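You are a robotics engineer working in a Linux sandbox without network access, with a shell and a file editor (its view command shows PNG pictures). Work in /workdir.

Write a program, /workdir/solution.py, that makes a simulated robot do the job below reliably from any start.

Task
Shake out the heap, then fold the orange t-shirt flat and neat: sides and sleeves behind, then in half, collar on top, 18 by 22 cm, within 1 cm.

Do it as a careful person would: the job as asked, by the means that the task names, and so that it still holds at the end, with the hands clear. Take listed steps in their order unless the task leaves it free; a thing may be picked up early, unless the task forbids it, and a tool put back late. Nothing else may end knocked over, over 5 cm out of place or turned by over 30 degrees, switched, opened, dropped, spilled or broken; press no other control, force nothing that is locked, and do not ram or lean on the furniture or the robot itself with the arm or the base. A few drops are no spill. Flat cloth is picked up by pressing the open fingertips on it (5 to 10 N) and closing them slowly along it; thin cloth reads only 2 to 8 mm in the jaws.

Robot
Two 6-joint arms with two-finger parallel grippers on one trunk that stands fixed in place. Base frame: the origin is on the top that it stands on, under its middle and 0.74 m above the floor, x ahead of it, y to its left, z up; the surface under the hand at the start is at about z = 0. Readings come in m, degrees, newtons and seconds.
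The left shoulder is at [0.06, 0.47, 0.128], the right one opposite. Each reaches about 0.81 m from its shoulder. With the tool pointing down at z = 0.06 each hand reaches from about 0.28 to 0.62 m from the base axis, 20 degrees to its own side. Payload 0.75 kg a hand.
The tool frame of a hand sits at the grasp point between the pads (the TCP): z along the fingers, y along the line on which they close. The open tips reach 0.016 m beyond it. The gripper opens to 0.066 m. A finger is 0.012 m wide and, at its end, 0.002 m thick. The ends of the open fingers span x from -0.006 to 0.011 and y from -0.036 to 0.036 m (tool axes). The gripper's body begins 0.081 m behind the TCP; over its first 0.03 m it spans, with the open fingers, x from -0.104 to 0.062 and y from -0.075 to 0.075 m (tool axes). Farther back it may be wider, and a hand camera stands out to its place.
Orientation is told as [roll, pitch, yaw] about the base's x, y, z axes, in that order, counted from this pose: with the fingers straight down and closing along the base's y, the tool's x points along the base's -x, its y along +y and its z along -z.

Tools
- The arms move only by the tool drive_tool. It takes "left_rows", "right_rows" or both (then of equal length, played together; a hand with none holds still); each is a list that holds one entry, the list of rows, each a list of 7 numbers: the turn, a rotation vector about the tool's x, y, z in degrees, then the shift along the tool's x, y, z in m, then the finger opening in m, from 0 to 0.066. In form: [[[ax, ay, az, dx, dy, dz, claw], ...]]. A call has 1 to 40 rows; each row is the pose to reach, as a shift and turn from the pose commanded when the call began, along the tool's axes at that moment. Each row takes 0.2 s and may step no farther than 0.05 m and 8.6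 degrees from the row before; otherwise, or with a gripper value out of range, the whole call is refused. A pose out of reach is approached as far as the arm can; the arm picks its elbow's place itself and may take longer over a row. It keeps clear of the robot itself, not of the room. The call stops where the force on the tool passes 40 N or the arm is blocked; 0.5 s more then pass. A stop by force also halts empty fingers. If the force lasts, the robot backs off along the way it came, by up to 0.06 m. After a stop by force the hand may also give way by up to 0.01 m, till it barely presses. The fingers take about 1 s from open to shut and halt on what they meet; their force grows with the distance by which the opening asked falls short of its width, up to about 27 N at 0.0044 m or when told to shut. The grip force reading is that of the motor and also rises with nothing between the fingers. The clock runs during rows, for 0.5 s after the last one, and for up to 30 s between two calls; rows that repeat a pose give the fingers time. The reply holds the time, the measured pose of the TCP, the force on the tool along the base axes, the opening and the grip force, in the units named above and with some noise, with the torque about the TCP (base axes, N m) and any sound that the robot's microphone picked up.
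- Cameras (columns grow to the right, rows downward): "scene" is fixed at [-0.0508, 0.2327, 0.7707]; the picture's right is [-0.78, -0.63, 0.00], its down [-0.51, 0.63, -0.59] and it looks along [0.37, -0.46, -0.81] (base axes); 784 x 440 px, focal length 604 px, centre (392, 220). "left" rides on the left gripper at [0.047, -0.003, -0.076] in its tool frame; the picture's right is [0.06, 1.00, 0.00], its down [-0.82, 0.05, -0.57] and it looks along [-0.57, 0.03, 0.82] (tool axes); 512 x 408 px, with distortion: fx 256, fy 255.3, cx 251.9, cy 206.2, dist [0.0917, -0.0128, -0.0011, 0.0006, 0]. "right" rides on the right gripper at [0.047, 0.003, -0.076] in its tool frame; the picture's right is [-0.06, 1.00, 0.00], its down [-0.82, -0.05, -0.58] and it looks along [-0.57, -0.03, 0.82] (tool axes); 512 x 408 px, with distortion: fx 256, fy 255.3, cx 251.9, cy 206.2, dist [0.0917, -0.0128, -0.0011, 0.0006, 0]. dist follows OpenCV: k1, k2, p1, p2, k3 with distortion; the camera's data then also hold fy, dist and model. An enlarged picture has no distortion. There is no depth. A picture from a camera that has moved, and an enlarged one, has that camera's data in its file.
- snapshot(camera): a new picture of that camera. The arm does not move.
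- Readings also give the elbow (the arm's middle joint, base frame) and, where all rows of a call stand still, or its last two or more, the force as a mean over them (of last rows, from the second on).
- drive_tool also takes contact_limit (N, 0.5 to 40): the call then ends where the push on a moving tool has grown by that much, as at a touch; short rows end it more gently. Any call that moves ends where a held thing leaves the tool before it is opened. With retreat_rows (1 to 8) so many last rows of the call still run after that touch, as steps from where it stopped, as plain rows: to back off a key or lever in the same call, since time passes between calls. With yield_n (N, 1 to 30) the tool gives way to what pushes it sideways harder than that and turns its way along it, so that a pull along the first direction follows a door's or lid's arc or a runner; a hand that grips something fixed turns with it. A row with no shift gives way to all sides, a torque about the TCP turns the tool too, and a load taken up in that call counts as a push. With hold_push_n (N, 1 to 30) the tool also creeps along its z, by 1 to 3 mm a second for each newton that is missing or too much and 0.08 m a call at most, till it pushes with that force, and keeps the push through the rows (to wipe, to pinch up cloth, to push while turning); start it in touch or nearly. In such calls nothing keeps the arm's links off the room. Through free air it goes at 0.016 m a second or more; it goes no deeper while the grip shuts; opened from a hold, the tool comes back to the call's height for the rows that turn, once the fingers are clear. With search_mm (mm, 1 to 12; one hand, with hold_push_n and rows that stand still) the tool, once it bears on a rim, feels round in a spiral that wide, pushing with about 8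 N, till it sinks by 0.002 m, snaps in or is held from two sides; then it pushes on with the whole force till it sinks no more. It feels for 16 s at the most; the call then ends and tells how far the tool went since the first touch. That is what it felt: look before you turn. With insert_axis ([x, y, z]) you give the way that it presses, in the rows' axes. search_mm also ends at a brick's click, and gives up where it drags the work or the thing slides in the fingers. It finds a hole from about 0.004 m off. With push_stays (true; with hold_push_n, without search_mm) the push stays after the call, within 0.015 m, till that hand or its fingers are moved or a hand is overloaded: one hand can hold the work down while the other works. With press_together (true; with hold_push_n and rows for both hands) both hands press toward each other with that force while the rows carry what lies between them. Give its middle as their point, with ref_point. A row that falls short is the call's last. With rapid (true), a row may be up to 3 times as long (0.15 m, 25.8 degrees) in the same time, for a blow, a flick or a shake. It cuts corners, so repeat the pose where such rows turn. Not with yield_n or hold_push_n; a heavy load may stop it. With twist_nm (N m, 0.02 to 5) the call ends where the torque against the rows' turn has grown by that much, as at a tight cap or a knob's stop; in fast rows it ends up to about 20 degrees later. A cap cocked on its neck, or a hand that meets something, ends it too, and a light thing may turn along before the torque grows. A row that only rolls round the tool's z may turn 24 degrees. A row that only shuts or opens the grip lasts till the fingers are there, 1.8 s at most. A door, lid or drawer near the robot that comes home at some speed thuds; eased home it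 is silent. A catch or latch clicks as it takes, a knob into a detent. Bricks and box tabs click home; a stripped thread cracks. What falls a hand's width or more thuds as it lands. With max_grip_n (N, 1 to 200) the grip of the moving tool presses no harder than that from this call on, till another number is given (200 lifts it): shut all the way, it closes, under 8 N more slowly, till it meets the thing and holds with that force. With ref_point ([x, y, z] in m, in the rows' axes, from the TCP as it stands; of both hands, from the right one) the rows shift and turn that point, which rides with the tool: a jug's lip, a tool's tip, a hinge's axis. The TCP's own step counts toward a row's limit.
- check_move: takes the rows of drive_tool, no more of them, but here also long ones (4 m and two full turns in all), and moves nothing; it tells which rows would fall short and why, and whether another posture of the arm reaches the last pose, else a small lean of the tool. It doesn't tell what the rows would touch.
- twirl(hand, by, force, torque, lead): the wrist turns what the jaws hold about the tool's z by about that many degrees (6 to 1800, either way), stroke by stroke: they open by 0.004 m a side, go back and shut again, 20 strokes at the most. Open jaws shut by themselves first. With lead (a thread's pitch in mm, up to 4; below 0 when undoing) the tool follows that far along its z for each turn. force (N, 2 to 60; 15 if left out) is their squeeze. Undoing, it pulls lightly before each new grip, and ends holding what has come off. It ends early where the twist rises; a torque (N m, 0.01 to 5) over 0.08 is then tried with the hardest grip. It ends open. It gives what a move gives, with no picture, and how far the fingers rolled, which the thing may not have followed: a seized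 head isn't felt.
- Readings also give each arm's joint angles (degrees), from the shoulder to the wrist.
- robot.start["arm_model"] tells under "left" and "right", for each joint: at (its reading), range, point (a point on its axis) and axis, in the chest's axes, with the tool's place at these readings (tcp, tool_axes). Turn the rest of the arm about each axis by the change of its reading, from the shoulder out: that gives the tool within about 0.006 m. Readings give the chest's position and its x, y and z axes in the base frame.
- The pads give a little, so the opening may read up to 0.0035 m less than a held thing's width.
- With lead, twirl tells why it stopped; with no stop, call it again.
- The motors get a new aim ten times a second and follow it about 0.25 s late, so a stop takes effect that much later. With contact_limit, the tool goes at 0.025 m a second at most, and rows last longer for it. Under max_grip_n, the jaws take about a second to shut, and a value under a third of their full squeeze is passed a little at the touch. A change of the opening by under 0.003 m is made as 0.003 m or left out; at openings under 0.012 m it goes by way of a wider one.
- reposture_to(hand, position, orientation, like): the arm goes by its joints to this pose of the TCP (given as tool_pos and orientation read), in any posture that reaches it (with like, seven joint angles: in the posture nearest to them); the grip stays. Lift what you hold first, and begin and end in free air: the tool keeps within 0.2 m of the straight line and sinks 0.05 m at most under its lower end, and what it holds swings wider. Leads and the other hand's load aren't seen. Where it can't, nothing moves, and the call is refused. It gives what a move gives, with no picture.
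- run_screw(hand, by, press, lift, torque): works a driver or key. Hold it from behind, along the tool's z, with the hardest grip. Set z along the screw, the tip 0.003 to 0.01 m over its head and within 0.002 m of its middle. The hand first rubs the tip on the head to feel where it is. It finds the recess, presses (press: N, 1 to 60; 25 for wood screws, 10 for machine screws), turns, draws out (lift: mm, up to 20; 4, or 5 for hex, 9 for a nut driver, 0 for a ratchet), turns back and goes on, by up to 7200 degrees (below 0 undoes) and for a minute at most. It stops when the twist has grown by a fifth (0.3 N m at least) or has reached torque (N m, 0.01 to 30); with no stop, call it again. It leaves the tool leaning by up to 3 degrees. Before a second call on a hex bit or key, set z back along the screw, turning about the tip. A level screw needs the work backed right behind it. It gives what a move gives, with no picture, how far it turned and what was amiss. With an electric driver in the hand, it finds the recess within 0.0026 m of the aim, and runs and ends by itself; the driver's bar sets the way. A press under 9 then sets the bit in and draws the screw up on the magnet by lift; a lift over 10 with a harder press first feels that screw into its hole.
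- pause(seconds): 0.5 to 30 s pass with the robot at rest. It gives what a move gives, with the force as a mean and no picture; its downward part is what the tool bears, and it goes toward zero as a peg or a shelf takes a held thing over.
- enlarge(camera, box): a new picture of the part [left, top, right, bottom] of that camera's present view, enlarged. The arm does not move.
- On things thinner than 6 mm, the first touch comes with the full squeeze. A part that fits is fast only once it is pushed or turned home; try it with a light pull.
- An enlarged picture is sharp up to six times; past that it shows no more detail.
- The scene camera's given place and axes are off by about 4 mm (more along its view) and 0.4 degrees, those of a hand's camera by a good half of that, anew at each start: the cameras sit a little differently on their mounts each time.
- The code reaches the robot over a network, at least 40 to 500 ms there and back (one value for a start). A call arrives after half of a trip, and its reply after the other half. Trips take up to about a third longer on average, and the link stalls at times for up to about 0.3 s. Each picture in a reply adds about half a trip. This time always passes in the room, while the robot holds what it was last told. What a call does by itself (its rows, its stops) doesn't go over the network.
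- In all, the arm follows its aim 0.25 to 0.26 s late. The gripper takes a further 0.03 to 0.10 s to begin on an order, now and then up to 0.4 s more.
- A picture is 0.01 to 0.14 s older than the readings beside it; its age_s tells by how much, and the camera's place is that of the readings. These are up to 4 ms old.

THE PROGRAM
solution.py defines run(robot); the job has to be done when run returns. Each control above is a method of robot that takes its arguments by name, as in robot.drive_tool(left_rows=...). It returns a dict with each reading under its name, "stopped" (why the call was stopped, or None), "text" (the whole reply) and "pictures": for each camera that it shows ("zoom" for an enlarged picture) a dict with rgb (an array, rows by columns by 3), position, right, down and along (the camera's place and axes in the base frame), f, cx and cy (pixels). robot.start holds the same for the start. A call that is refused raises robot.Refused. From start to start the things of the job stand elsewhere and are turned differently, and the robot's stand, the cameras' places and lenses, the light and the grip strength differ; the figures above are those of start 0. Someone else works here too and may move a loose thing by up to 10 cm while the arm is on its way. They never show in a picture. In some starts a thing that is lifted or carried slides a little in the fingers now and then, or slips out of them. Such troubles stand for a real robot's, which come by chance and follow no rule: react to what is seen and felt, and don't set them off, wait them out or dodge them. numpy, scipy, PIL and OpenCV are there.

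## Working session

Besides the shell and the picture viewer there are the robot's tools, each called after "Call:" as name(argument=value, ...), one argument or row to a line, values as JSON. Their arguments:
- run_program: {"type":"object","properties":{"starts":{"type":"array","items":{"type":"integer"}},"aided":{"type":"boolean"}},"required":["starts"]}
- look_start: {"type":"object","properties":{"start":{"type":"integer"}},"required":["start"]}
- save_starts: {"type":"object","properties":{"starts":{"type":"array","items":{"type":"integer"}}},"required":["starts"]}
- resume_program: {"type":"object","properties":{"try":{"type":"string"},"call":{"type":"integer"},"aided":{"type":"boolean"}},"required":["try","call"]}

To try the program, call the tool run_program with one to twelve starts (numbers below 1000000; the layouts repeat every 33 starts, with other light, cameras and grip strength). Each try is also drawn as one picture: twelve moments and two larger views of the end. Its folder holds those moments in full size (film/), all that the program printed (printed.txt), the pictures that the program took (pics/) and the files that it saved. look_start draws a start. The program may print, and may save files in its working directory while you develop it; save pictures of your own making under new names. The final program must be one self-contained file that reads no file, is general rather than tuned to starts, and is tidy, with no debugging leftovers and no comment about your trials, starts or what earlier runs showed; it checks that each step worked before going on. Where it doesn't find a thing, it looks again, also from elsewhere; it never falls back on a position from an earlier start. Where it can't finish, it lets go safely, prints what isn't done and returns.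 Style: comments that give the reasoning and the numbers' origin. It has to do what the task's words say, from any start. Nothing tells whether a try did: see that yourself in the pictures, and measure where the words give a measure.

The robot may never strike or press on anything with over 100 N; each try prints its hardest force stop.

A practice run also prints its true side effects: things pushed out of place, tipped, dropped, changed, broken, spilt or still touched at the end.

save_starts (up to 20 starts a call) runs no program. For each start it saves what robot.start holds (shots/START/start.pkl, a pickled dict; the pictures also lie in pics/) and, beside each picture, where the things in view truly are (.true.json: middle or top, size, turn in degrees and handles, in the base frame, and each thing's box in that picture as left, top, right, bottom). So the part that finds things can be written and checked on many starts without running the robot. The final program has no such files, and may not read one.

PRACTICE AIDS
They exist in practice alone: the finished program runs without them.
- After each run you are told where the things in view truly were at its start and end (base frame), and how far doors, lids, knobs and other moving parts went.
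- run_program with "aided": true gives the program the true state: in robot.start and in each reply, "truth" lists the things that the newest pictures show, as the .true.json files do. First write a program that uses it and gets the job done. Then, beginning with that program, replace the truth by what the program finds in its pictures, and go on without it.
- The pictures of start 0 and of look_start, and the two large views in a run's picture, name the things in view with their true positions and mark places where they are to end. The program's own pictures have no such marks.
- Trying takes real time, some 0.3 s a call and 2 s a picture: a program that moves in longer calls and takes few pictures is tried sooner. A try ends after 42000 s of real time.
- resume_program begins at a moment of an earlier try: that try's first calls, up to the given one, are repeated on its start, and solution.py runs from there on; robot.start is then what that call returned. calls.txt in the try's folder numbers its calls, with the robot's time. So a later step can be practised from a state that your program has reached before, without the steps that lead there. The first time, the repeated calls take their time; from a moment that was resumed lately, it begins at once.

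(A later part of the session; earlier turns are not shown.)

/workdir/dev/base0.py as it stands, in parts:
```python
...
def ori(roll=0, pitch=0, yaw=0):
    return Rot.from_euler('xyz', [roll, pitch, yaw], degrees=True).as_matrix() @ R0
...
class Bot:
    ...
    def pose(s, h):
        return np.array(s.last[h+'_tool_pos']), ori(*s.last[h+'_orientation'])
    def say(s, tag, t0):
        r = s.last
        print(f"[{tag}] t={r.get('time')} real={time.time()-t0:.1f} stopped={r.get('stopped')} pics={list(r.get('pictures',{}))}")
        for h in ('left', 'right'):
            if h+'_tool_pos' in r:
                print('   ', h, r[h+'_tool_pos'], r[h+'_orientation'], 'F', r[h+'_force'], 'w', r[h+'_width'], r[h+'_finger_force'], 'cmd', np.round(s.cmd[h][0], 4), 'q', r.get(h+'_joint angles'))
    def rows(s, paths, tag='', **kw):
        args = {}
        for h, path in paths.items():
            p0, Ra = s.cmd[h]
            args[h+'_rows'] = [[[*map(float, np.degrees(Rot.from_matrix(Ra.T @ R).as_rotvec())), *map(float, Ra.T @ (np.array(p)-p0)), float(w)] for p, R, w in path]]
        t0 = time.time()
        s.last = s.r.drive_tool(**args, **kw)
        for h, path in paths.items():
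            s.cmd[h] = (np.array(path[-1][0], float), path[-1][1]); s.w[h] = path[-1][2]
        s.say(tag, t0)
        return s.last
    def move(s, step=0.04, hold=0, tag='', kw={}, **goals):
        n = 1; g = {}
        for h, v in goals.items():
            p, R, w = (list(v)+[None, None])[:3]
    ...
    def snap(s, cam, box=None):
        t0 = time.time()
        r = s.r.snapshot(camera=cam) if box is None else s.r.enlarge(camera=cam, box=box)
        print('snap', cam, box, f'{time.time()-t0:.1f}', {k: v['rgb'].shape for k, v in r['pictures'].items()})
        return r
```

View /workdir/runs/005_start0/film.png

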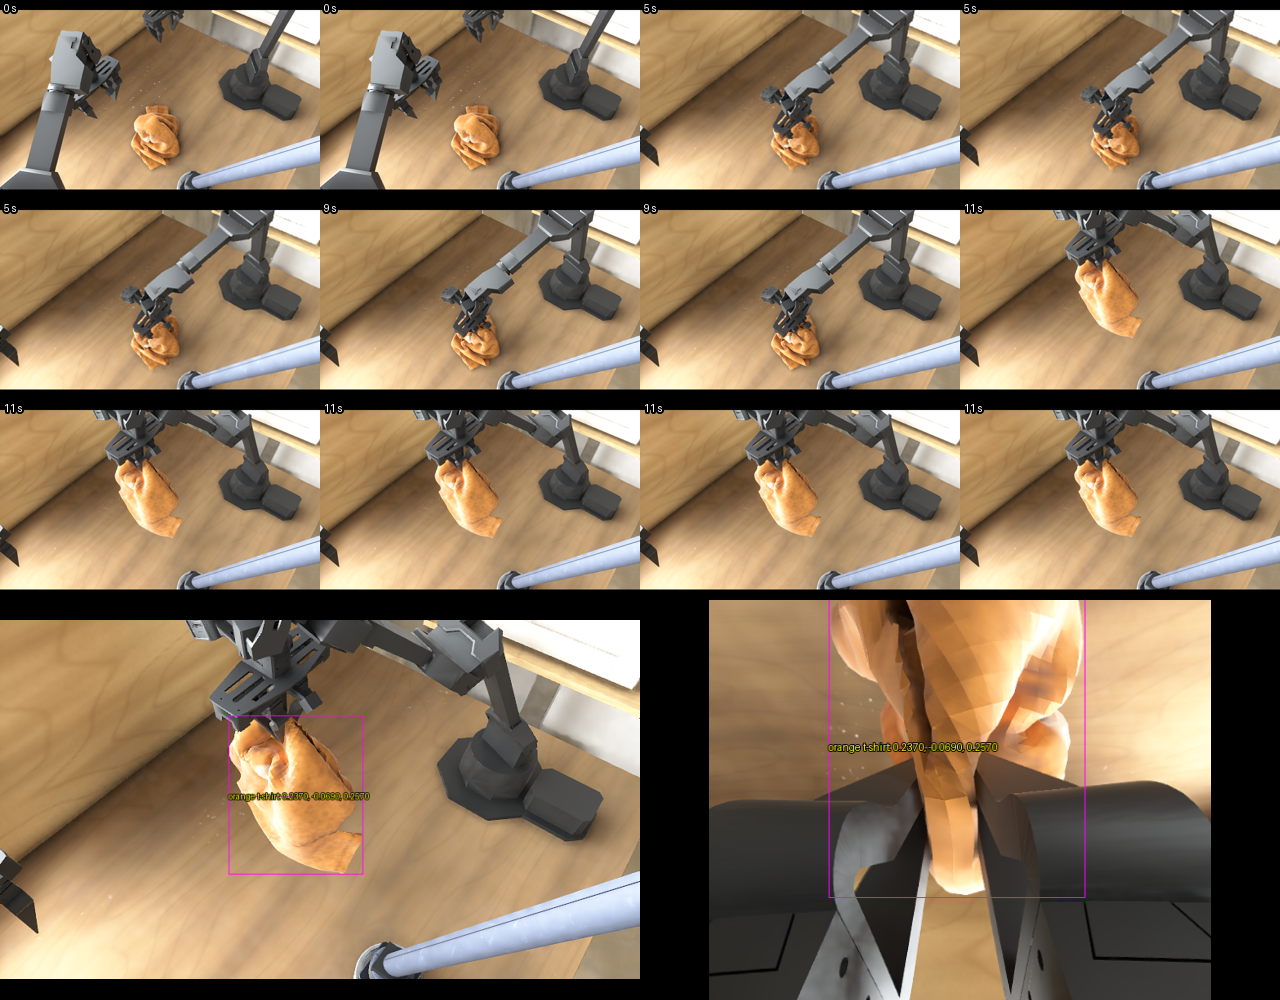

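```bash
cd /workdir; ls runs/005_start0/pics runs/005_start0/film; cat > dev/mont.py <<'EOF'
import sys
from PIL import Image, ImageDraw
def mont(files, out='/tmp/m.png', cols=3, w=640):
    ims=[]
    for f in files:
        im=Image.open(f).convert('RGB'); s=w/im.size[0]
        im=im.resize((w,int(im.size[1]*s)),Image.LANCZOS)
        d=ImageDraw.Draw(im); t='/'.join(f.split('/')[-3:]); d.rectangle([0,0,6*len(t)+4,12],fill=(0,0,0)); d.text((2,0),t,fill=(255,255,0)); ims.append(im)
    rows=[ims[i:i+cols] for i in range(0,len(ims),cols)]
    H=sum(max(i.size[1] for i in r) for r in rows)
    m=Image.new('RGB',(w*min(cols,len(ims)),H)); y=0
    for r in rows:
        for k,i in enumerate(r): m.paste(i,(k*w,y))
        y+=max(i.size[1] for i in r)
    m.save(out)
if __name__=='__main__':
    mont(sys.argv[3:],cols=int(sys.argv[1]),w=int(sys.argv[2]))
EOF
python3 dev/mont.py 2 784 runs/005_start0/pics/00[2-4]*.png runs/005_start0/pics/010*.png
```

```text
runs/005_start0/film:
00_0s.png
01_0s.png
02_5s.png
03_5s.png
04_5s.png
05_9s.png
06_9s.png
07_11s.png
08_11s.png
09_11s.png
10_11s.png
11_11s.png

runs/005_start0/pics:
000_left.json
000_left.png
000_right.json
000_right.png
000_scene.json
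000_scene.png
002_right.json
002_right.png
003_zoom.json
003_zoom.png
004_zoom.json
004_zoom.png
009_scene.json
009_scene.png
011_scene.json
011_scene.pngTraceback (most recent call last):
  File "/workdir/dev/mont.py", line 17, in <module>
    mont(sys.argv[3:],cols=int(sys.argv[1]),w=int(sys.argv[2]))
    ~~~~^^^^^^^^^^^^^^^^^^^^^^^^^^^^^^^^^^^^^^^^^^^^^^^^^^^^^^^
  File "/workdir/dev/mont.py", line 6, in mont
    im=Image.open(f).convert('RGB'); s=w/im.size[0]
       ~~~~~~~~~~^^^
    fp = builtins.open(filename, "rb")
FileNotFoundError: [Errno 2] No such file or directory: 'runs/005_start0/pics/010*.png'
```

View /tmp/m.png

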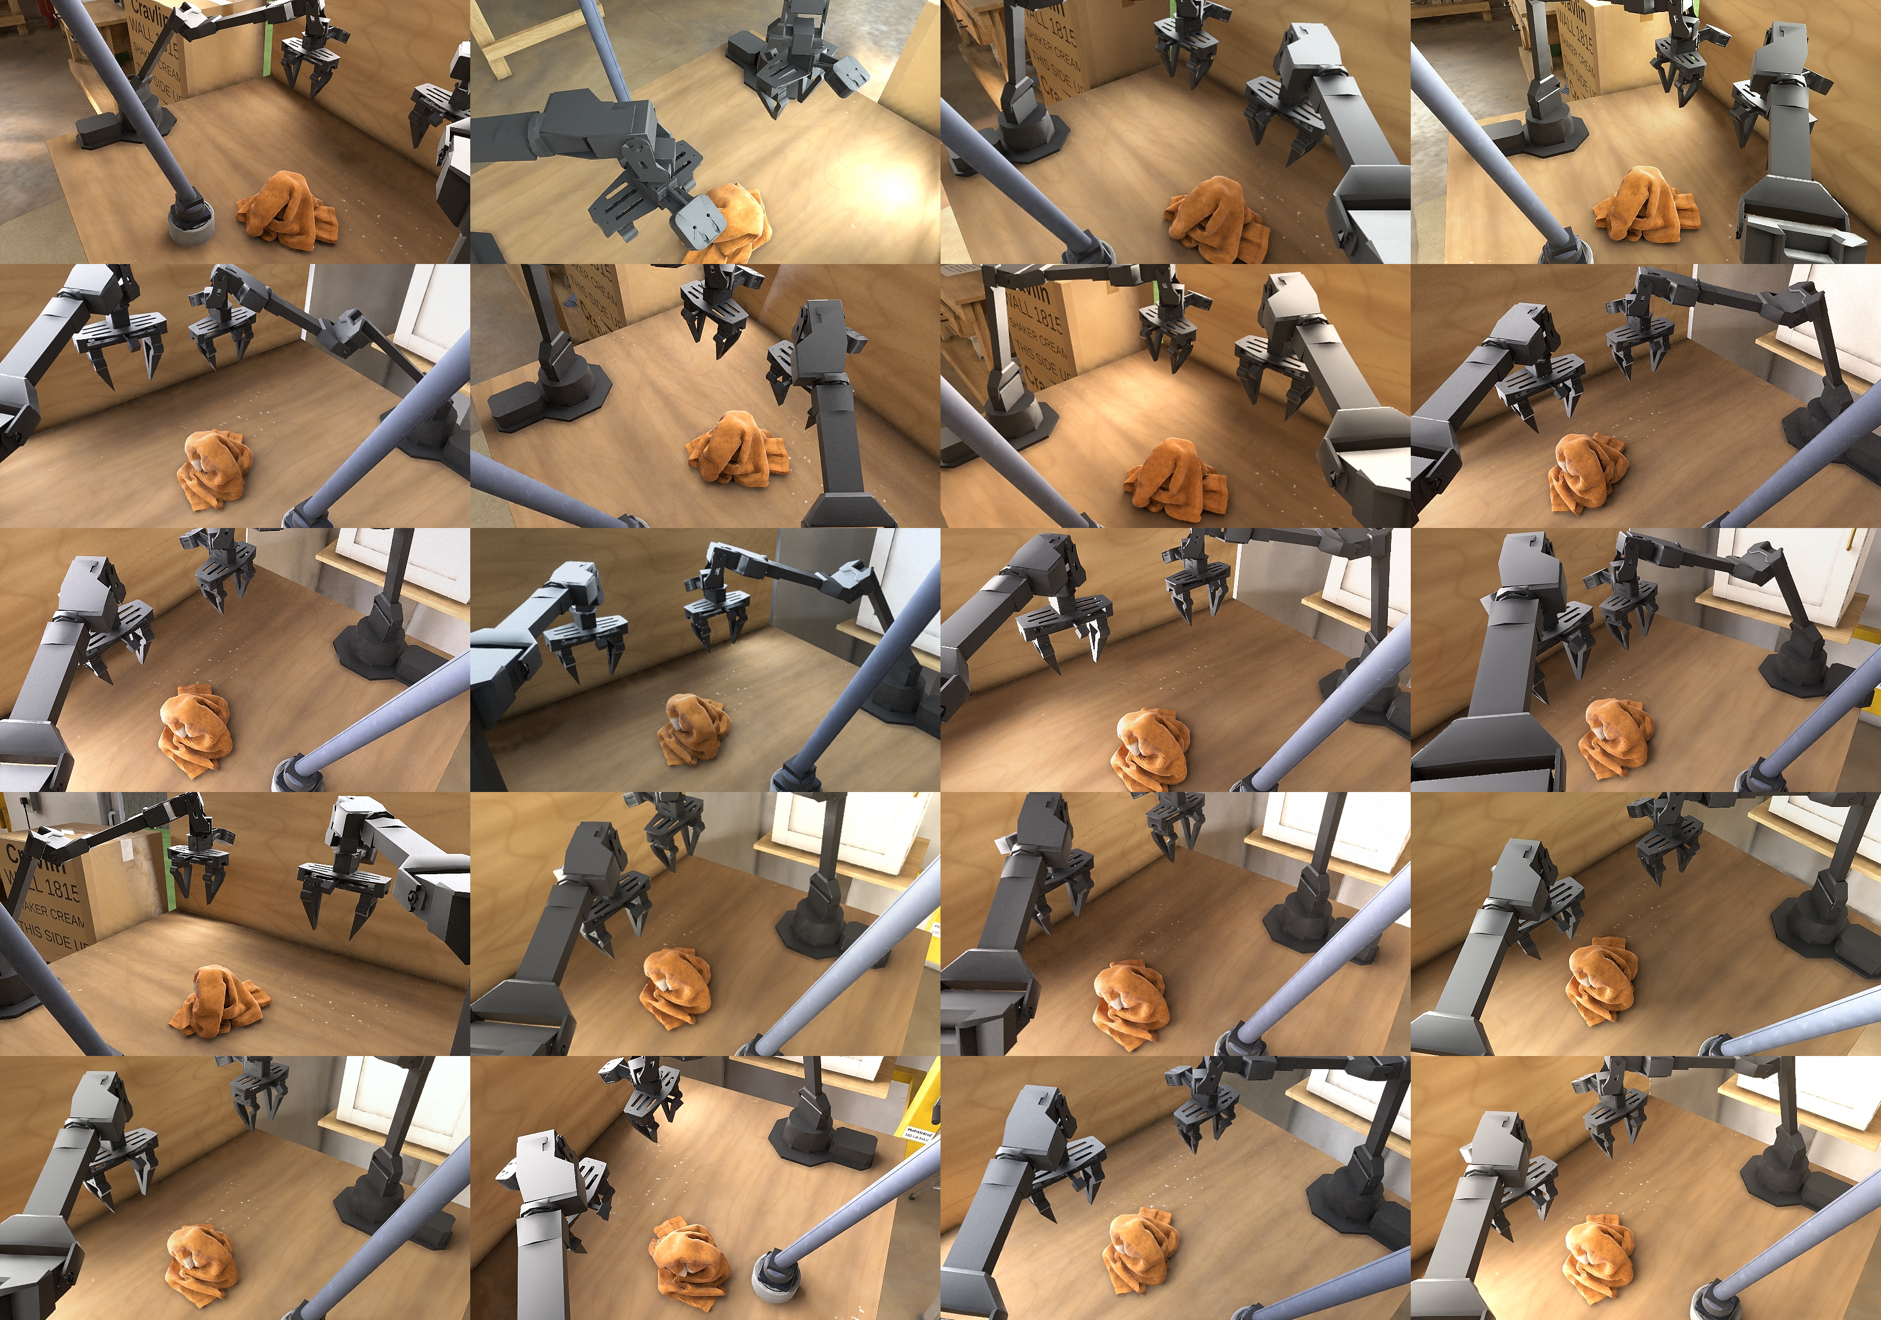

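```bash
cd /workdir; python3 dev/mont.py 2 784 runs/005_start0/pics/00[2-4]*.png runs/005_start0/pics/011*.png
```

```text
(no output)
```

View /tmp/m.png

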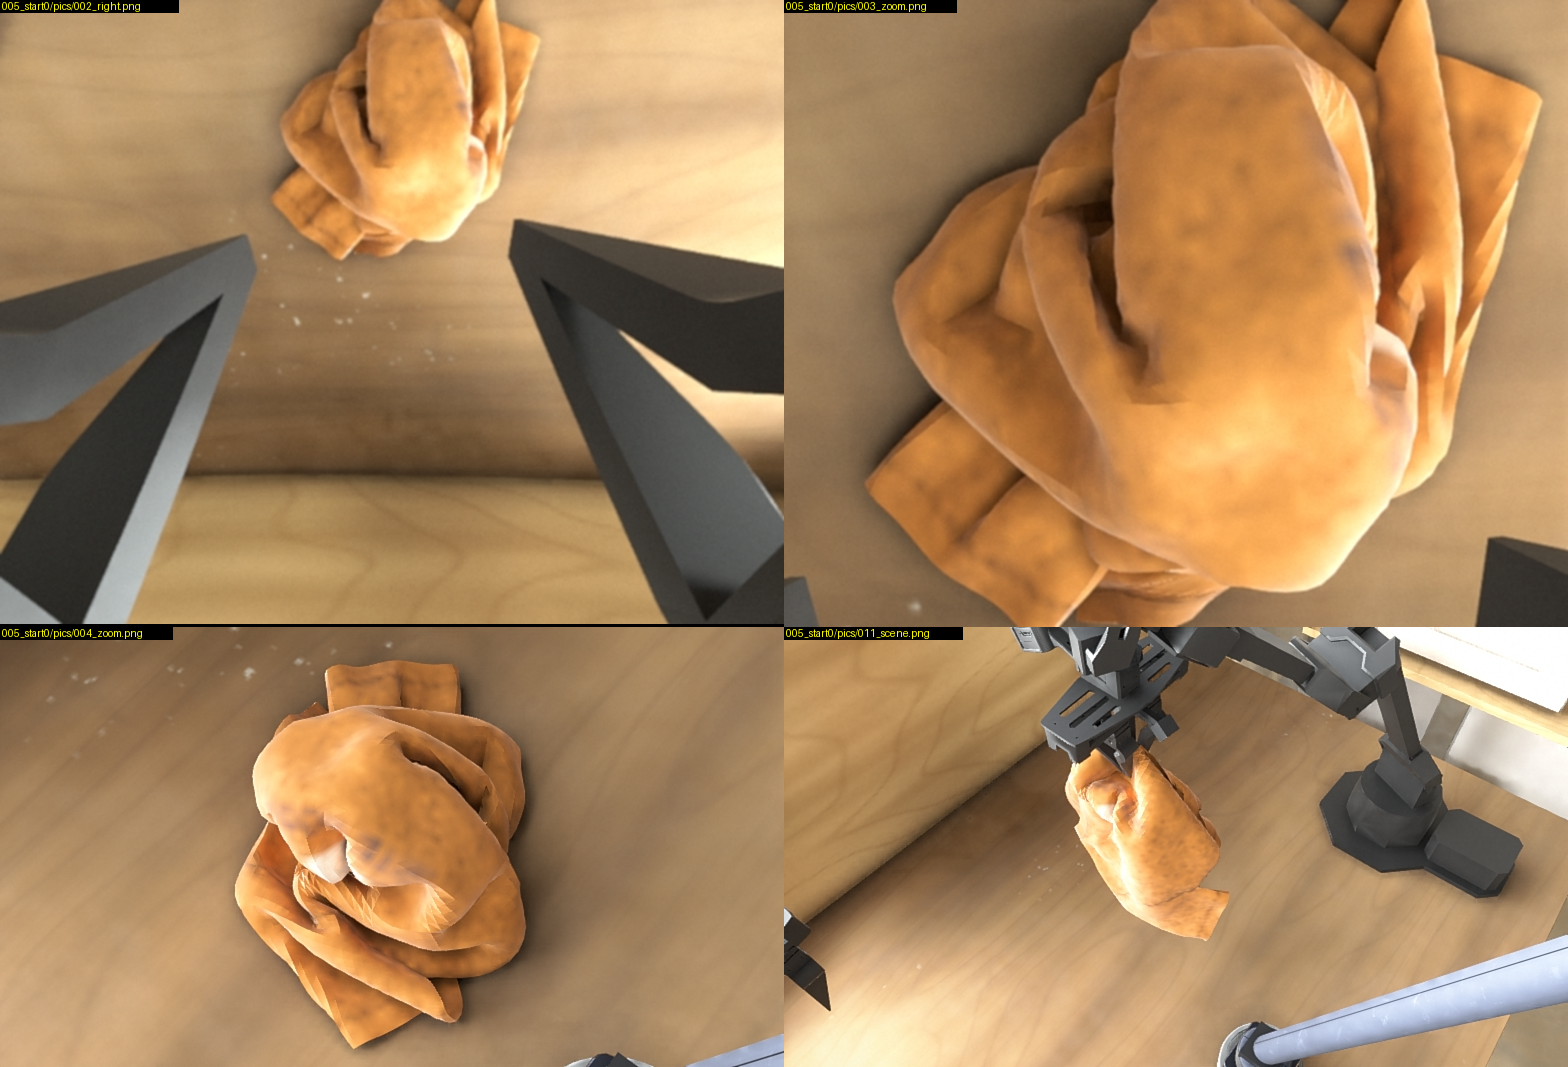

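```bash
cd /workdir; cat > dev/vis.py <<'EOF'
import numpy as np, cv2, json, pickle
def load(png):
    c=json.load(open(png.replace('.png','.json')))
    c={k:(np.array(v) if isinstance(v,list) else v) for k,v in c.items()}
    c['rgb']=cv2.imread(png)[:,:,::-1].copy()
    return c
def project(c,P):
    d=np.asarray(P,float)-c['position']
    z=d@c['along']; zz=np.where(z>1e-3,z,np.nan)
    x=d@c['right']/zz; y=d@c['down']/zz
    if c.get('dist') is not None:
        k1,k2,p1,p2,k3=c['dist']; r2=x*x+y*y; r2=np.where(r2<2.5,r2,np.nan); g=1+r2*(k1+r2*(k2+r2*k3))
        x,y=x*g+2*p1*x*y+p2*(r2+2*x*x), y*g+p1*(r2+2*y*y)+2*p2*x*y
    return np.stack([c['cx']+c['f']*x, c['cy']+c.get('fy',c['f'])*y],-1)
def top(c,x0=-0.2,x1=0.7,y0=-0.65,y1=0.65,res=0.002,z=0.,grid=True):
    xs=np.arange(x1,x0,-res); ys=np.arange(y1,y0,-res)
    X,Y=np.meshgrid(xs,ys,indexing='ij')
    uv=np.nan_to_num(project(c,np.stack([X,Y,np.full_like(X,z)],-1)),nan=-100).astype(np.float32)
    im=cv2.remap(c['rgb'],uv[...,0]-0.5,uv[...,1]-0.5,cv2.INTER_LINEAR)
    if grid:
        for x in np.arange(np.ceil(x0*10)/10,x1,0.1):
            r=int(round((x1-x)/res)); im[r:r+1,::4]=(0,255,255); cv2.putText(im,f'{x:.1f}',(0,r),0,0.35,(0,255,255))
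        for y in np.arange(np.ceil(y0*10)/10,y1,0.1):
            r=int(round((y1-y)/res)); im[::4,r:r+1]=(0,255,255); cv2.putText(im,f'{y:.1f}',(r,10),0,0.35,(0,255,255))
    return im
def grid(ims,cols,out='/tmp/m.png'):
    h=max(i.shape[0] for i in ims); w=max(i.shape[1] for i in ims)
    rows=(len(ims)+cols-1)//cols
    m=np.zeros((rows*h,cols*w,3),np.uint8)
    for k,i in enumerate(ims):
        if i.ndim==2: i=np.dstack([i]*3)
        m[k//cols*h:k//cols*h+i.shape[0],k%cols*w:k%cols*w+i.shape[1]]=i
    cv2.imwrite(out,m[:,:,::-1])
EOF
python3 -c "
import sys; sys.path.insert(0,'dev')
from vis import *
grid([top(load(f'shots/{i}/pics/000_scene.png'),res=0.0022) for i in [0,2,3,7,9,12,16,21,25]],3)
"
```

```text
(no output)
```

View /tmp/m.png

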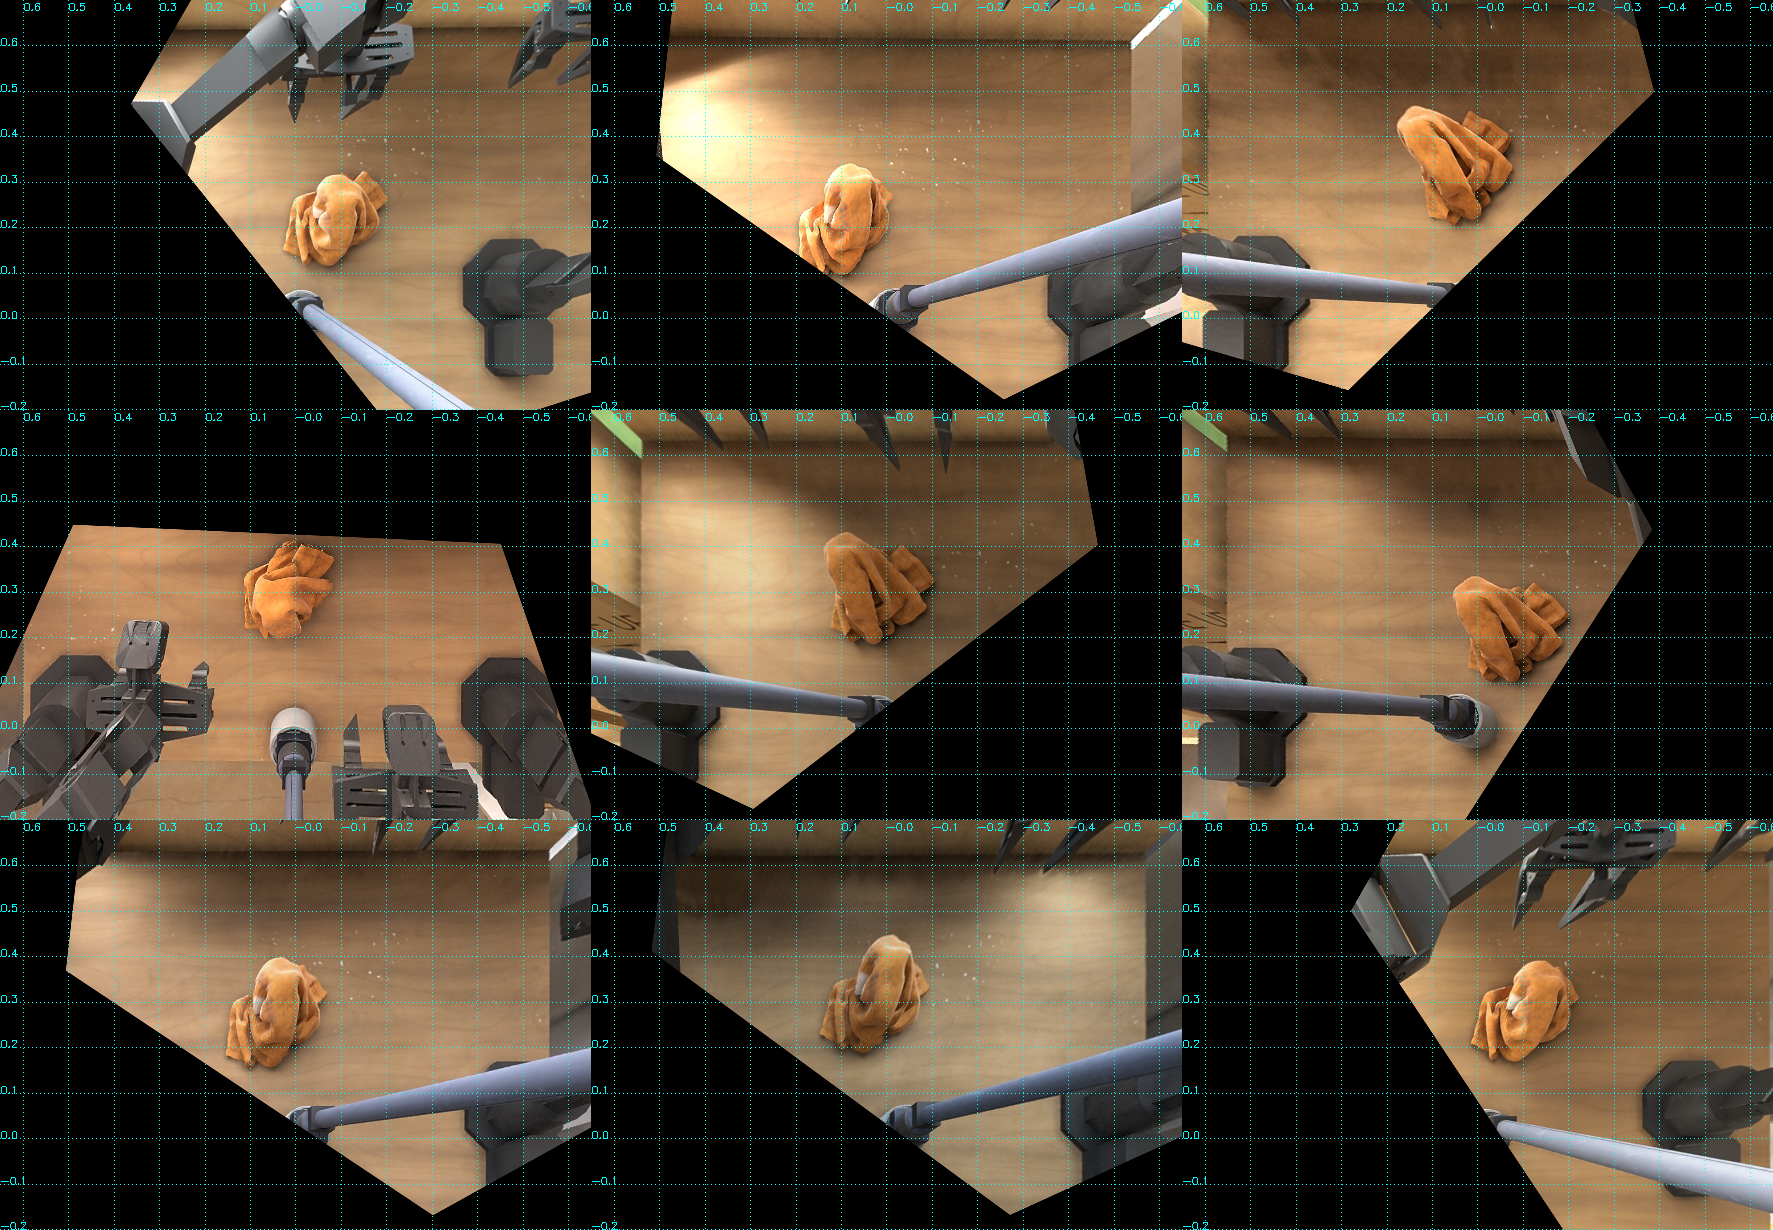

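```bash
cd /workdir; cat > dev/kin.py <<'EOF'
import numpy as np, pickle
from scipy.spatial.transform import Rotation as Rot
class Arm:
    def __init__(s, start, h):
        m = start['arm_model'][h]; idx=[0,1,3,4,5,6]
        s.at=np.array(m['at'])[idx]; s.rng=np.array(m['range'])[idx]
        c=np.array(start['chest position'])
        s.pt=np.array(m['point'])[idx]+c; s.ax=np.array(m['axis'])[idx]; s.ax/=np.linalg.norm(s.ax,axis=1)[:,None]
        s.tcp=np.array(m['tcp'])+c; s.R=np.array(m['tool_axes']).T
    def fk(s,q,full=False):
        R=np.eye(3); t=np.zeros(3); pts=[]; axs=[]
        for i in range(6):
            pts.append(R@s.pt[i]+t); axs.append(R@s.ax[i])
            Ri=Rot.from_rotvec(s.ax[i]*np.radians(q[i]-s.at[i])).as_matrix()
            t=t+R@(s.pt[i]-Ri@s.pt[i]); R=R@Ri
        out=(R@s.tcp+t, R@s.R)
        return out+(np.array(pts),np.array(axs)) if full else out
    def ik(s,p,R,q0=None):
        q=np.array(s.at if q0 is None else q0,float)
        for it in range(100):
            pp,RR,pts,axs=s.fk(q,True)
            e=np.r_[p-pp,0.2*Rot.from_matrix(R@RR.T).as_rotvec()]
            if np.linalg.norm(e)<1e-4: break
            J=np.vstack([np.cross(axs,pp-pts).T,0.2*axs.T])
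            dq=np.degrees(np.linalg.solve(J.T@J+1e-4*np.eye(6),J.T@e))
            q=np.clip(q+dq*min(1,15/np.abs(dq).max()),s.rng[:,0],s.rng[:,1])
        return q,np.linalg.norm(e)
EOF
python3 -c "
import sys; sys.path.insert(0,'dev')
from kin import *; from base0 import ori
np.set_printoptions(precision=3,suppress=True,linewidth=150)
st=pickle.load(open('shots/0/start.pkl','rb'))
for h in ['left','right']:
  a=Arm(st,h)
  for q in [[0,0,0,0,0,0],[0,0,90,0,90,0]]:
    print(h,q); 
    for x in a.fk(q,True): print(x)
a=Arm(st,'left')
for x in [0.15,0.3,0.45]:
  for roll in [0,-20,-45,-70,-90]:
    best=None
    for z in np.arange(0.2,0.9,0.01):
        q,e=a.ik(np.array([x,0.25,z]),ori(roll,0,0))
        if e<1e-3: best=(round(z,2),q)
    print(x,roll,best)
"

```

```text
left [0, 0, 0, 0, 0, 0]
[0.12  0.47  0.928]
[[ 1.     0.001 -0.001]
 [-0.001  1.     0.   ]
 [ 0.001 -0.     1.   ]]
[[0.06  0.47  0.08 ]
 [0.06  0.47  0.128]
 [0.12  0.47  0.428]
 [0.12  0.47  0.628]
 [0.12  0.47  0.728]
 [0.12  0.47  0.833]]
[[ 0.  0. -1.]
 [-0.  1.  0.]
 [-0.  1.  0.]
 [-0.  0. -1.]
 [-0.  1.  0.]
 [-0. -0. -1.]]
left [0, 0, 90, 0, 90, 0]
[0.42  0.47  0.228]
[[-1.    -0.001  0.001]
 [-0.001  1.     0.   ]
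 [-0.001  0.    -1.   ]]
[[0.06  0.47  0.08 ]
 [0.06  0.47  0.128]
 [0.12  0.47  0.428]
 [0.32  0.47  0.428]
 [0.42  0.47  0.428]
 [0.42  0.47  0.323]]
[[ 0.  0. -1.]
 [-0.  1.  0.]
 [-0.  1.  0.]
 [-1. -0.  0.]
 [-0.  1. -0.]
 [ 0. -0.  1.]]
right [0, 0, 0, 0, 0, 0]
[ 0.12  -0.47   0.928]
[[ 1.    -0.001 -0.001]
 [ 0.001  1.    -0.   ]
 [ 0.001  0.     1.   ]]
[[ 0.06  -0.47   0.08 ]
 [ 0.06  -0.47   0.128]
 [ 0.12  -0.47   0.428]
 [ 0.12  -0.47   0.628]
 [ 0.12  -0.47   0.728]
 [ 0.12  -0.47   0.833]]
[[ 0.  0.  1.]
 [-0.  1.  0.]
 [-0.  1. -0.]
 [ 0. -0.  1.]
 [-0.  1.  0.]
 [ 0. -0.  1.]]
right [0, 0, 90, 0, 90, 0]
[ 0.42  -0.47   0.228]
[[-1.     0.001  0.001]
 [ 0.001  1.    -0.   ]
 [-0.001 -0.    -1.   ]]
[[ 0.06  -0.47   0.08 ]
 [ 0.06  -0.47   0.128]
 [ 0.12  -0.47   0.428]
 [ 0.32  -0.47   0.428]
 [ 0.42  -0.47   0.428]
 [ 0.42  -0.47   0.323]]
[[ 0.  0.  1.]
 [-0.  1.  0.]
 [-0.  1. -0.]
 [ 1.  0. -0.]
 [-0.  1.  0.]
 [-0. -0. -1.]]
0.15 0 (np.float64(0.41), array([ 67.752, -12.217,  66.291,   0.054, 125.935,  67.737]))
0.15 -20 (np.float64(0.48), array([ 59.318, -13.342,  52.042,  12.108, 123.335,  67.532]))
0.15 -45 (np.float64(0.58), array([ 41.181,  -2.55 ,  16.691,  40.504, 124.873,  77.027]))
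0.15 -70 (np.float64(0.65), array([ 19.73 , -11.159,  29.647,  65.215, 102.929,  72.124]))
0.15 -90 (np.float64(0.72), array([ 12.674, -10.803,  28.233,  77.939,  86.232,  72.914]))
0.3 0 (np.float64(0.39), array([ 42.507,   3.003,  53.549,   0.039, 123.471,  42.481]))
0.3 -20 (np.float64(0.45), array([ 32.29 ,   2.417,  42.463,  20.082, 122.497,  44.976]))
0.3 -45 (np.float64(0.53), array([ 18.163,   5.217,  28.352,  49.502, 117.871,  53.508]))
0.3 -70 (np.float64(0.61), array([  7.662,   5.552,  25.279,  73.146, 103.282,  58.5  ]))
0.3 -90 (np.float64(0.68), array([ 4.821,  6.192, 23.622, 85.858, 87.62 , 60.219]))
0.45 0 (np.float64(0.33), array([ 29.424,  30.071,  24.937,   0.03 , 125.015,  29.394]))
0.45 -20 (np.float64(0.37), array([ 21.25 ,  24.968,  27.449,  21.266, 118.38 ,  32.902]))
0.45 -45 (np.float64(0.44), array([ 11.414,  24.599,  22.206,  48.622, 112.477,  39.315]))
0.45 -70 (np.float64(0.52), array([  4.733,  24.904,  19.751,  72.52 , 100.904,  44.452]))
0.45 -90 (np.float64(0.59), array([ 2.972, 25.743, 17.727, 87.879, 87.969, 46.514]))
```

```bash
cd /workdir; cat >> dev/base0.py <<'EOF'
def tool(yaw, tilt=0.):
    # yaw about base z, then the fingers lean by tilt toward the way the camera looks
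    return ori(0, -tilt, yaw)
def truth(b):
    t = b.last.get('truth')
    if t: print('   truth', {k: t[0][k] for k in ('own_corners', 'neck', 'lies_open', 'top_z')})
EOF
cat dev/base0.py > solution.py; cat >> solution.py <<'EOF'
def run(robot):
    b = Bot(robot)
    pl, pr = np.array([0.163, 0.006]), np.array([0.268, -0.172])
    Rl, Rr = tool(-75, 12), tool(115, 12)
    b.move(left=([*pl+[0,0.04], 0.16], Rl, 0.045), right=([*pr+[0,-0.04], 0.16], Rr, 0.045))
    b.move(left=([*pl, 0.05], Rl), right=([*pr, 0.05], Rr), step=0.03)
    b.snap('left'); b.snap('right')
    b.move(left=([*pl, 0.016], Rl), right=([*pr, 0.016], Rr), step=0.02)
    b.move(hold=4, left=(None,), right=(None,), kw=dict(hold_push_n=7))
    b.snap('left'); b.snap('right')
    for h in b.cmd: b.cmd[h] = (b.pose(h)[0], b.cmd[h][1])
    b.move(hold=4, left=(None, None, 0), right=(None, None, 0), kw=dict(hold_push_n=7))
    b.snap('left'); b.snap('right')
    b.move(left=([0.20, 0.10, 0.15], tool(-85, 20)), right=([0.28, -0.2, 0.15], tool(95, 20)))
    b.snap('scene')
    b.move(left=([0.3, 0.22, 0.48], tool(-90, 50)), right=([0.3, -0.22, 0.48], tool(90, 50)))
    b.snap('scene'); b.snap('left'); b.snap('right')
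EOF
```

```text
(no output)
```

Call:
run_program(
  starts=[0],
  aided=true,
)

```text
start 0: the program ran to its end; ended at 19 s after 17 calls; force stops 0; side effects: child tee is still touched; picture: runs/006_start0/film.png
truly, at the start (base frame, m): orange t-shirt middle [0.208, -0.078, 0.032], its own corners (two of the hem, then the upper outer ends) [[0.128, -0.077, 0.001], [0.201, -0.074, 0.001], [0.249, -0.18, 0.001], [0.159, 0.003, 0.001]], the middle of its top edge [0.29, -0.107, 0.005], 21% lying open
truly, at the end (base frame, m): orange t-shirt middle [0.294, 0.007, 0.368], its own corners (two of the hem, then the upper outer ends) [[0.308, 0.143, 0.18], [0.299, -0.15, 0.183], [0.306, -0.203, 0.438], [0.295, 0.222, 0.474]], the middle of its top edge [0.332, 0.014, 0.359], 19% lying open
 -12.4, -75.0] F [0.7, 2.3, 1.4] w 0.0451 0.1 cmd [0.163 0.006 0.05 ] q [77.7, 21.2, 0.0, 95.8, -1.2, 50.7, 3.3]
    right [0.2729, -0.1709, 0.0541] [-0.7, -11.7, 114.8] F [0.8, -0.2, 4.3] w 0.0451 0.0 cmd [ 0.268 -0.172  0.05 ] q [49.0, 7.5, 0.0, 116.6, 13.2, 51.2, -73.7]
snap left None 1.0 {'left': (408, 512, 3)}
snap right None 0.9 {'right': (408, 512, 3)}
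[] t=6.1 real=5.4 stopped=None pics=[]
    left [0.1649, 0.0044, 0.0233] [0.4, -12.7, -75.1] F [0.3, -0.3, 2.9] w 0.0451 0.0 cmd [0.163 0.006 0.016] q [77.7, 24.5, 0.0, 97.4, -1.3, 45.5, 3.5]
    right [0.2722, -0.1695, 0.0229] [-1.0, -11.8, 114.9] F [0.8, -0.5, 11.2] w 0.0451 0.5 cmd [ 0.268 -0.172  0.016] q [49.2, 11.1, 0.0, 118.9, 14.6, 45.2, -75.5]
[] t=7.7 real=17.4 stopped=None pics=[]
    left [0.1655, 0.0015, 0.0182] [0.4, -13.4, -75.1] F [-1.5, 7.0, 10.9] w 0.0448 0.0 cmd [0.163 0.006 0.016] q [77.7, 25.2, 0.0, 97.4, -1.4, 44.1, 3.5]
    right [0.2721, -0.1695, 0.0228] [-1.0, -11.8, 114.9] F [1.3, -0.2, 9.3] w 0.0451 0.2 cmd [ 0.268 -0.172  0.016] q [49.2, 11.1, 0.0, 118.9, 14.6, 45.2, -75.5]
snap left None 1.8 {'left': (408, 512, 3)}
snap right None 2.0 {'right': (408, 512, 3)}
[] t=14.3 real=73.5 stopped=None pics=[]
    left [0.1657, -0.0002, 0.0174] [0.4, -13.7, -75.1] F [-0.7, 2.2, 9.3] w 0.0033 27.0 cmd [0.1655 0.0015 0.0182] q [77.7, 25.4, 0.0, 97.3, -1.4, 43.7, 3.6]
    right [0.2705, -0.1685, 0.0224] [-0.7, -12.2, 115.0] F [-0.7, -1.9, 10.6] w 0.0048 3.9 cmd [ 0.2721 -0.1695  0.0228] q [49.2, 11.1, 0.0, 118.9, 15.3, 45.2, -76.1]
snap left None 2.1 {'left': (408, 512, 3)}
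snap right None 2.1 {'right': (408, 512, 3)}
[] t=16.2 real=19.3 stopped=None pics=[]
    left [0.1966, 0.1004, 0.1353] [0.1, -19.9, -85.0] F [2.5, -7.8, 0.3] w 0.0033 27.1 cmd [0.2  0.1  0.15] q [66.6, -2.1, 0.0, 112.9, 7.9, 50.5, -22.4]
    right [0.2745, -0.202, 0.137] [0.5, -18.9, 95.7] F [-0.4, 1.1, -5.2] w 0.0044 2.5 cmd [ 0.28 -0.2   0.15] q [42.5, -7.2, 0.0, 118.1, 18.0, 59.2, -61.2]
snap scene None 1.7 {'scene': (440, 784, 3)}
[] t=18.9 real=28.4 stopped=None pics=[]
    left [0.3002, 0.2285, 0.4655] [-0.7, -50.4, -88.9] F [-5.3, 0.2, -7.6] w 0.0033 26.5 cmd [0.3  0.22 0.48] q [20.1, -11.1, 0.0, 69.1, 46.6, 96.4, -52.6]
    right [0.2923, -0.2213, 0.4683] [-0.3, -49.4, 90.6] F [-5.2, -0.9, -8.3] w 0.0044 2.7 cmd [ 0.3  -0.22  0.48] q [22.6, -11.0, 0.0, 67.7, 45.0, 96.6, -51.4]
snap scene None 1.5 {'scene': (440, 784, 3)}
snap left None 2.5 {'left': (408, 512, 3)}
snap right None 3.2 {'right': (408, 512, 3)}
```

```bash
cd /workdir; ls runs/006_start0/pics/*.png; python3 dev/mont.py 4 480 $(ls runs/006_start0/pics/*.png | grep -v 000_)
```

```text
runs/006_start0/pics/000_left.png
runs/006_start0/pics/000_right.png
runs/006_start0/pics/000_scene.png
runs/006_start0/pics/003_left.png
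runs/006_start0/pics/005_right.png
runs/006_start0/pics/008_left.png
runs/006_start0/pics/009_right.png
runs/006_start0/pics/012_left.png
runs/006_start0/pics/013_right.png
runs/006_start0/pics/015_scene.png
runs/006_start0/pics/017_scene.png
runs/006_start0/pics/018_left.png
runs/006_start0/pics/019_right.png
```

View /tmp/m.png

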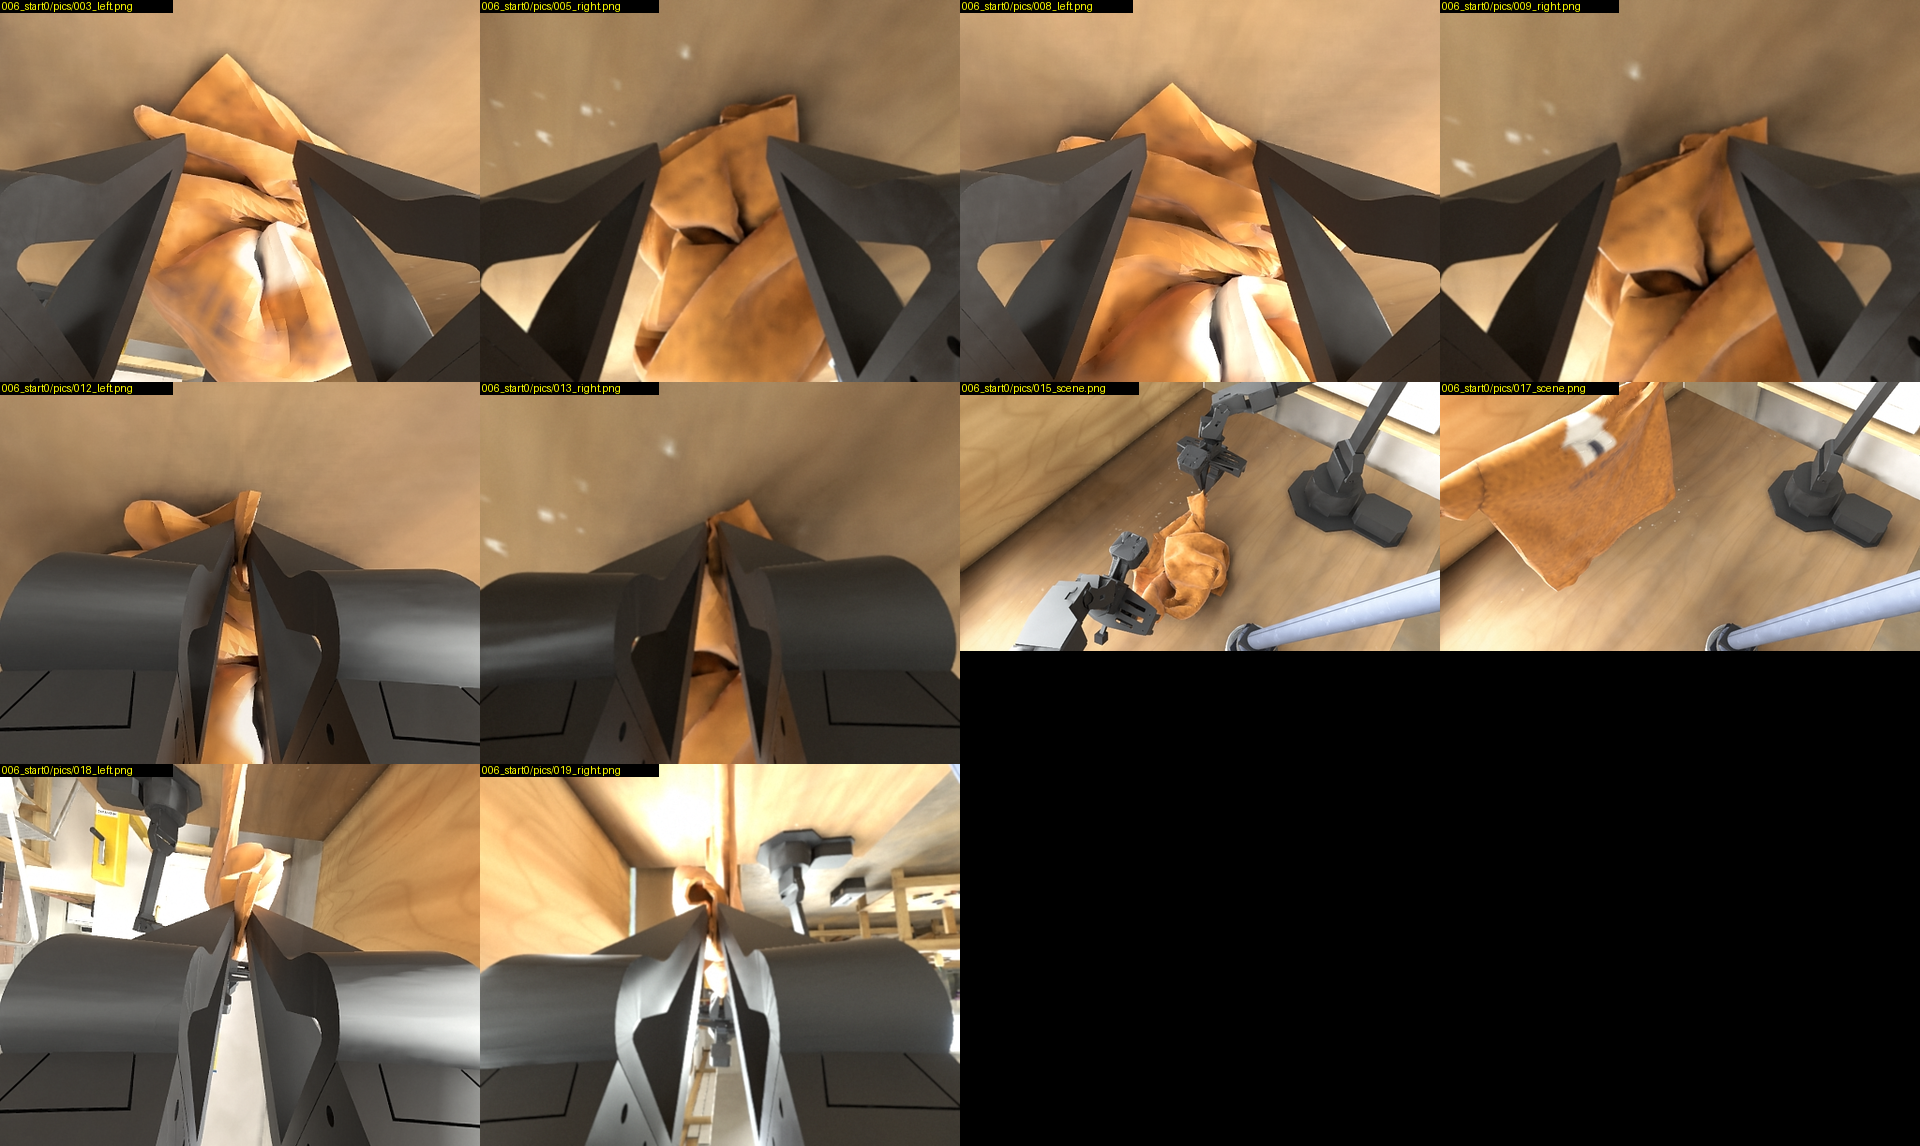

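```bash
cd /workdir; cat runs/006_start0/calls.txt; python3 - <<'EOF'
import re
s=open('dev/base0.py').read()
s=s.replace("        s.say(tag, t0)\n","        s.say(tag, t0)\n        open('replies.txt','a').write(f'--- {tag}\\n'+s.last['text']+'\\n')\n")
open('dev/base0.py','w').write(s)
EOF
cat dev/base0.py > solution.py; cat >> solution.py <<'EOF'
def run(robot):
    b = Bot(robot)
    b.cmd = {'left': (np.array([0.3, 0.22, 0.48]), tool(-90, 50)), 'right': (np.array([0.3, -0.22, 0.48]), tool(90, 50))}
    b.move(left=([0.3, 0.25, 0.48],), right=([0.3, -0.25, 0.48],), step=0.02)
    truth(b); b.snap('scene'); truth(b)
    b.move(left=([0.35, 0.265, 0.44],), right=([0.35, -0.265, 0.44],), step=0.02)
    r = b.snap('scene'); print(r['truth'])
EOF
```

```text
1 3.6 s drive_tool
2 5.0 s drive_tool
3 5.0 s snapshot
4 5.1 s snapshot
5 6.1 s drive_tool
6 7.7 s drive_tool
7 7.8 s snapshot
8 7.9 s snapshot
9 14.3 s drive_tool
10 14.4 s snapshot
11 14.5 s snapshot
12 16.2 s drive_tool
13 16.3 s snapshot
14 18.9 s drive_tool
15 18.9 s snapshot
16 19.1 s snapshot
17 19.1 s snapshot
```

Call:
resume_program(
  try="006_start0",
  call=14,
  aided=true,
)

```text
start 0: the program ran to its end; ended at 22 s after 4 calls; force stops 0; side effects: child tee is still touched; picture: runs/007_start0/film.png
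truly, at the start (base frame, m): orange t-shirt middle [0.208, -0.078, 0.032], its own corners (two of the hem, then the upper outer ends) [[0.128, -0.077, 0.001], [0.201, -0.074, 0.001], [0.249, -0.18, 0.001], [0.159, 0.003, 0.001]], the middle of its top edge [0.29, -0.107, 0.005], 21% lying open
truly, at the end (base frame, m): orange t-shirt middle [0.32, 0.171, 0.219], its own corners (two of the hem, then the upper outer ends) [[0.358, 0.188, 0.145], [0.265, 0.118, 0.004], [0.321, 0.029, 0.059], [0.332, 0.262, 0.449]], the middle of its top edge [0.393, 0.199, 0.231], 19% lying open
[] t=19.9 real=11.9 stopped=None pics=[]
    left [0.3003, 0.2534, 0.4676] [-0.8, -50.8, -89.3] F [6.0, -5.3, 5.6] w 0.0033 27.4 cmd [0.3  0.25 0.48] q [14.3, -12.1, 0.0, 69.8, 49.8, 100.3, -55.9]
    right [0.2957, -0.2483, 0.4721] [0.8, -50.0, 89.7] F [5.4, 4.7, 8.2] w 0.0044 2.8 cmd [ 0.3  -0.25  0.48] q [16.1, -11.6, 0.0, 67.9, 48.8, 100.8, -54.1]
   truth {'own_corners': [[0.294, 0.14, 0.201], [0.281, -0.146, 0.2], [0.311, -0.23, 0.441], [0.296, 0.248, 0.476]], 'neck': [0.317, 0.016, 0.388], 'lies_open': 0.15, 'top_z': 0.49}
snap scene None 2.1 {'scene': (440, 784, 3)}
   truth {'own_corners': [[0.294, 0.14, 0.201], [0.281, -0.146, 0.2], [0.311, -0.23, 0.441], [0.296, 0.248, 0.476]], 'neck': [0.317, 0.016, 0.388], 'lies_open': 0.15, 'top_z': 0.49}
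[] t=21.7 real=18.6 stopped=stopped in row 4 (right hand): the held thing left the tool; the commanded pose is now the measured one pics=[]
    left [0.3344, 0.2676, 0.4402] [0.1, -50.6, -89.7] F [-1.2, 1.0, -0.1] w 0.0033 27.2 cmd [0.35  0.265 0.44 ] q [10.0, -9.6, 0.0, 73.2, 50.3, 99.1, -63.2]
    right [0.3318, -0.2654, 0.4447] [-0.4, -50.1, 90.5] F [1.5, -0.1, 1.3] w 0.0 21.2 cmd [ 0.35  -0.265  0.44 ] q [10.7, -9.2, 0.0, 71.5, 49.9, 99.9, -62.5]
snap scene None 1.4 {'scene': (440, 784, 3)}
[{'name': 'orange t-shirt', 'centre': [0.321, 0.169, 0.22], 'corners': [[0.298, 0.016, 0.066], [0.409, 0.162, 0.192], [0.334, 0.283, 0.444], [0.251, 0.067, 0.098]], 'top_z': 0.461, 'own_corners': [[0.365, 0.186, 0.147], [0.279, 0.137, 0.002], [0.314, 0.022, 0.064], [0.332, 0.262, 0.449]], 'lies_open': 0.18, 'neck': [0.395, 0.19, 0.234]}]
```

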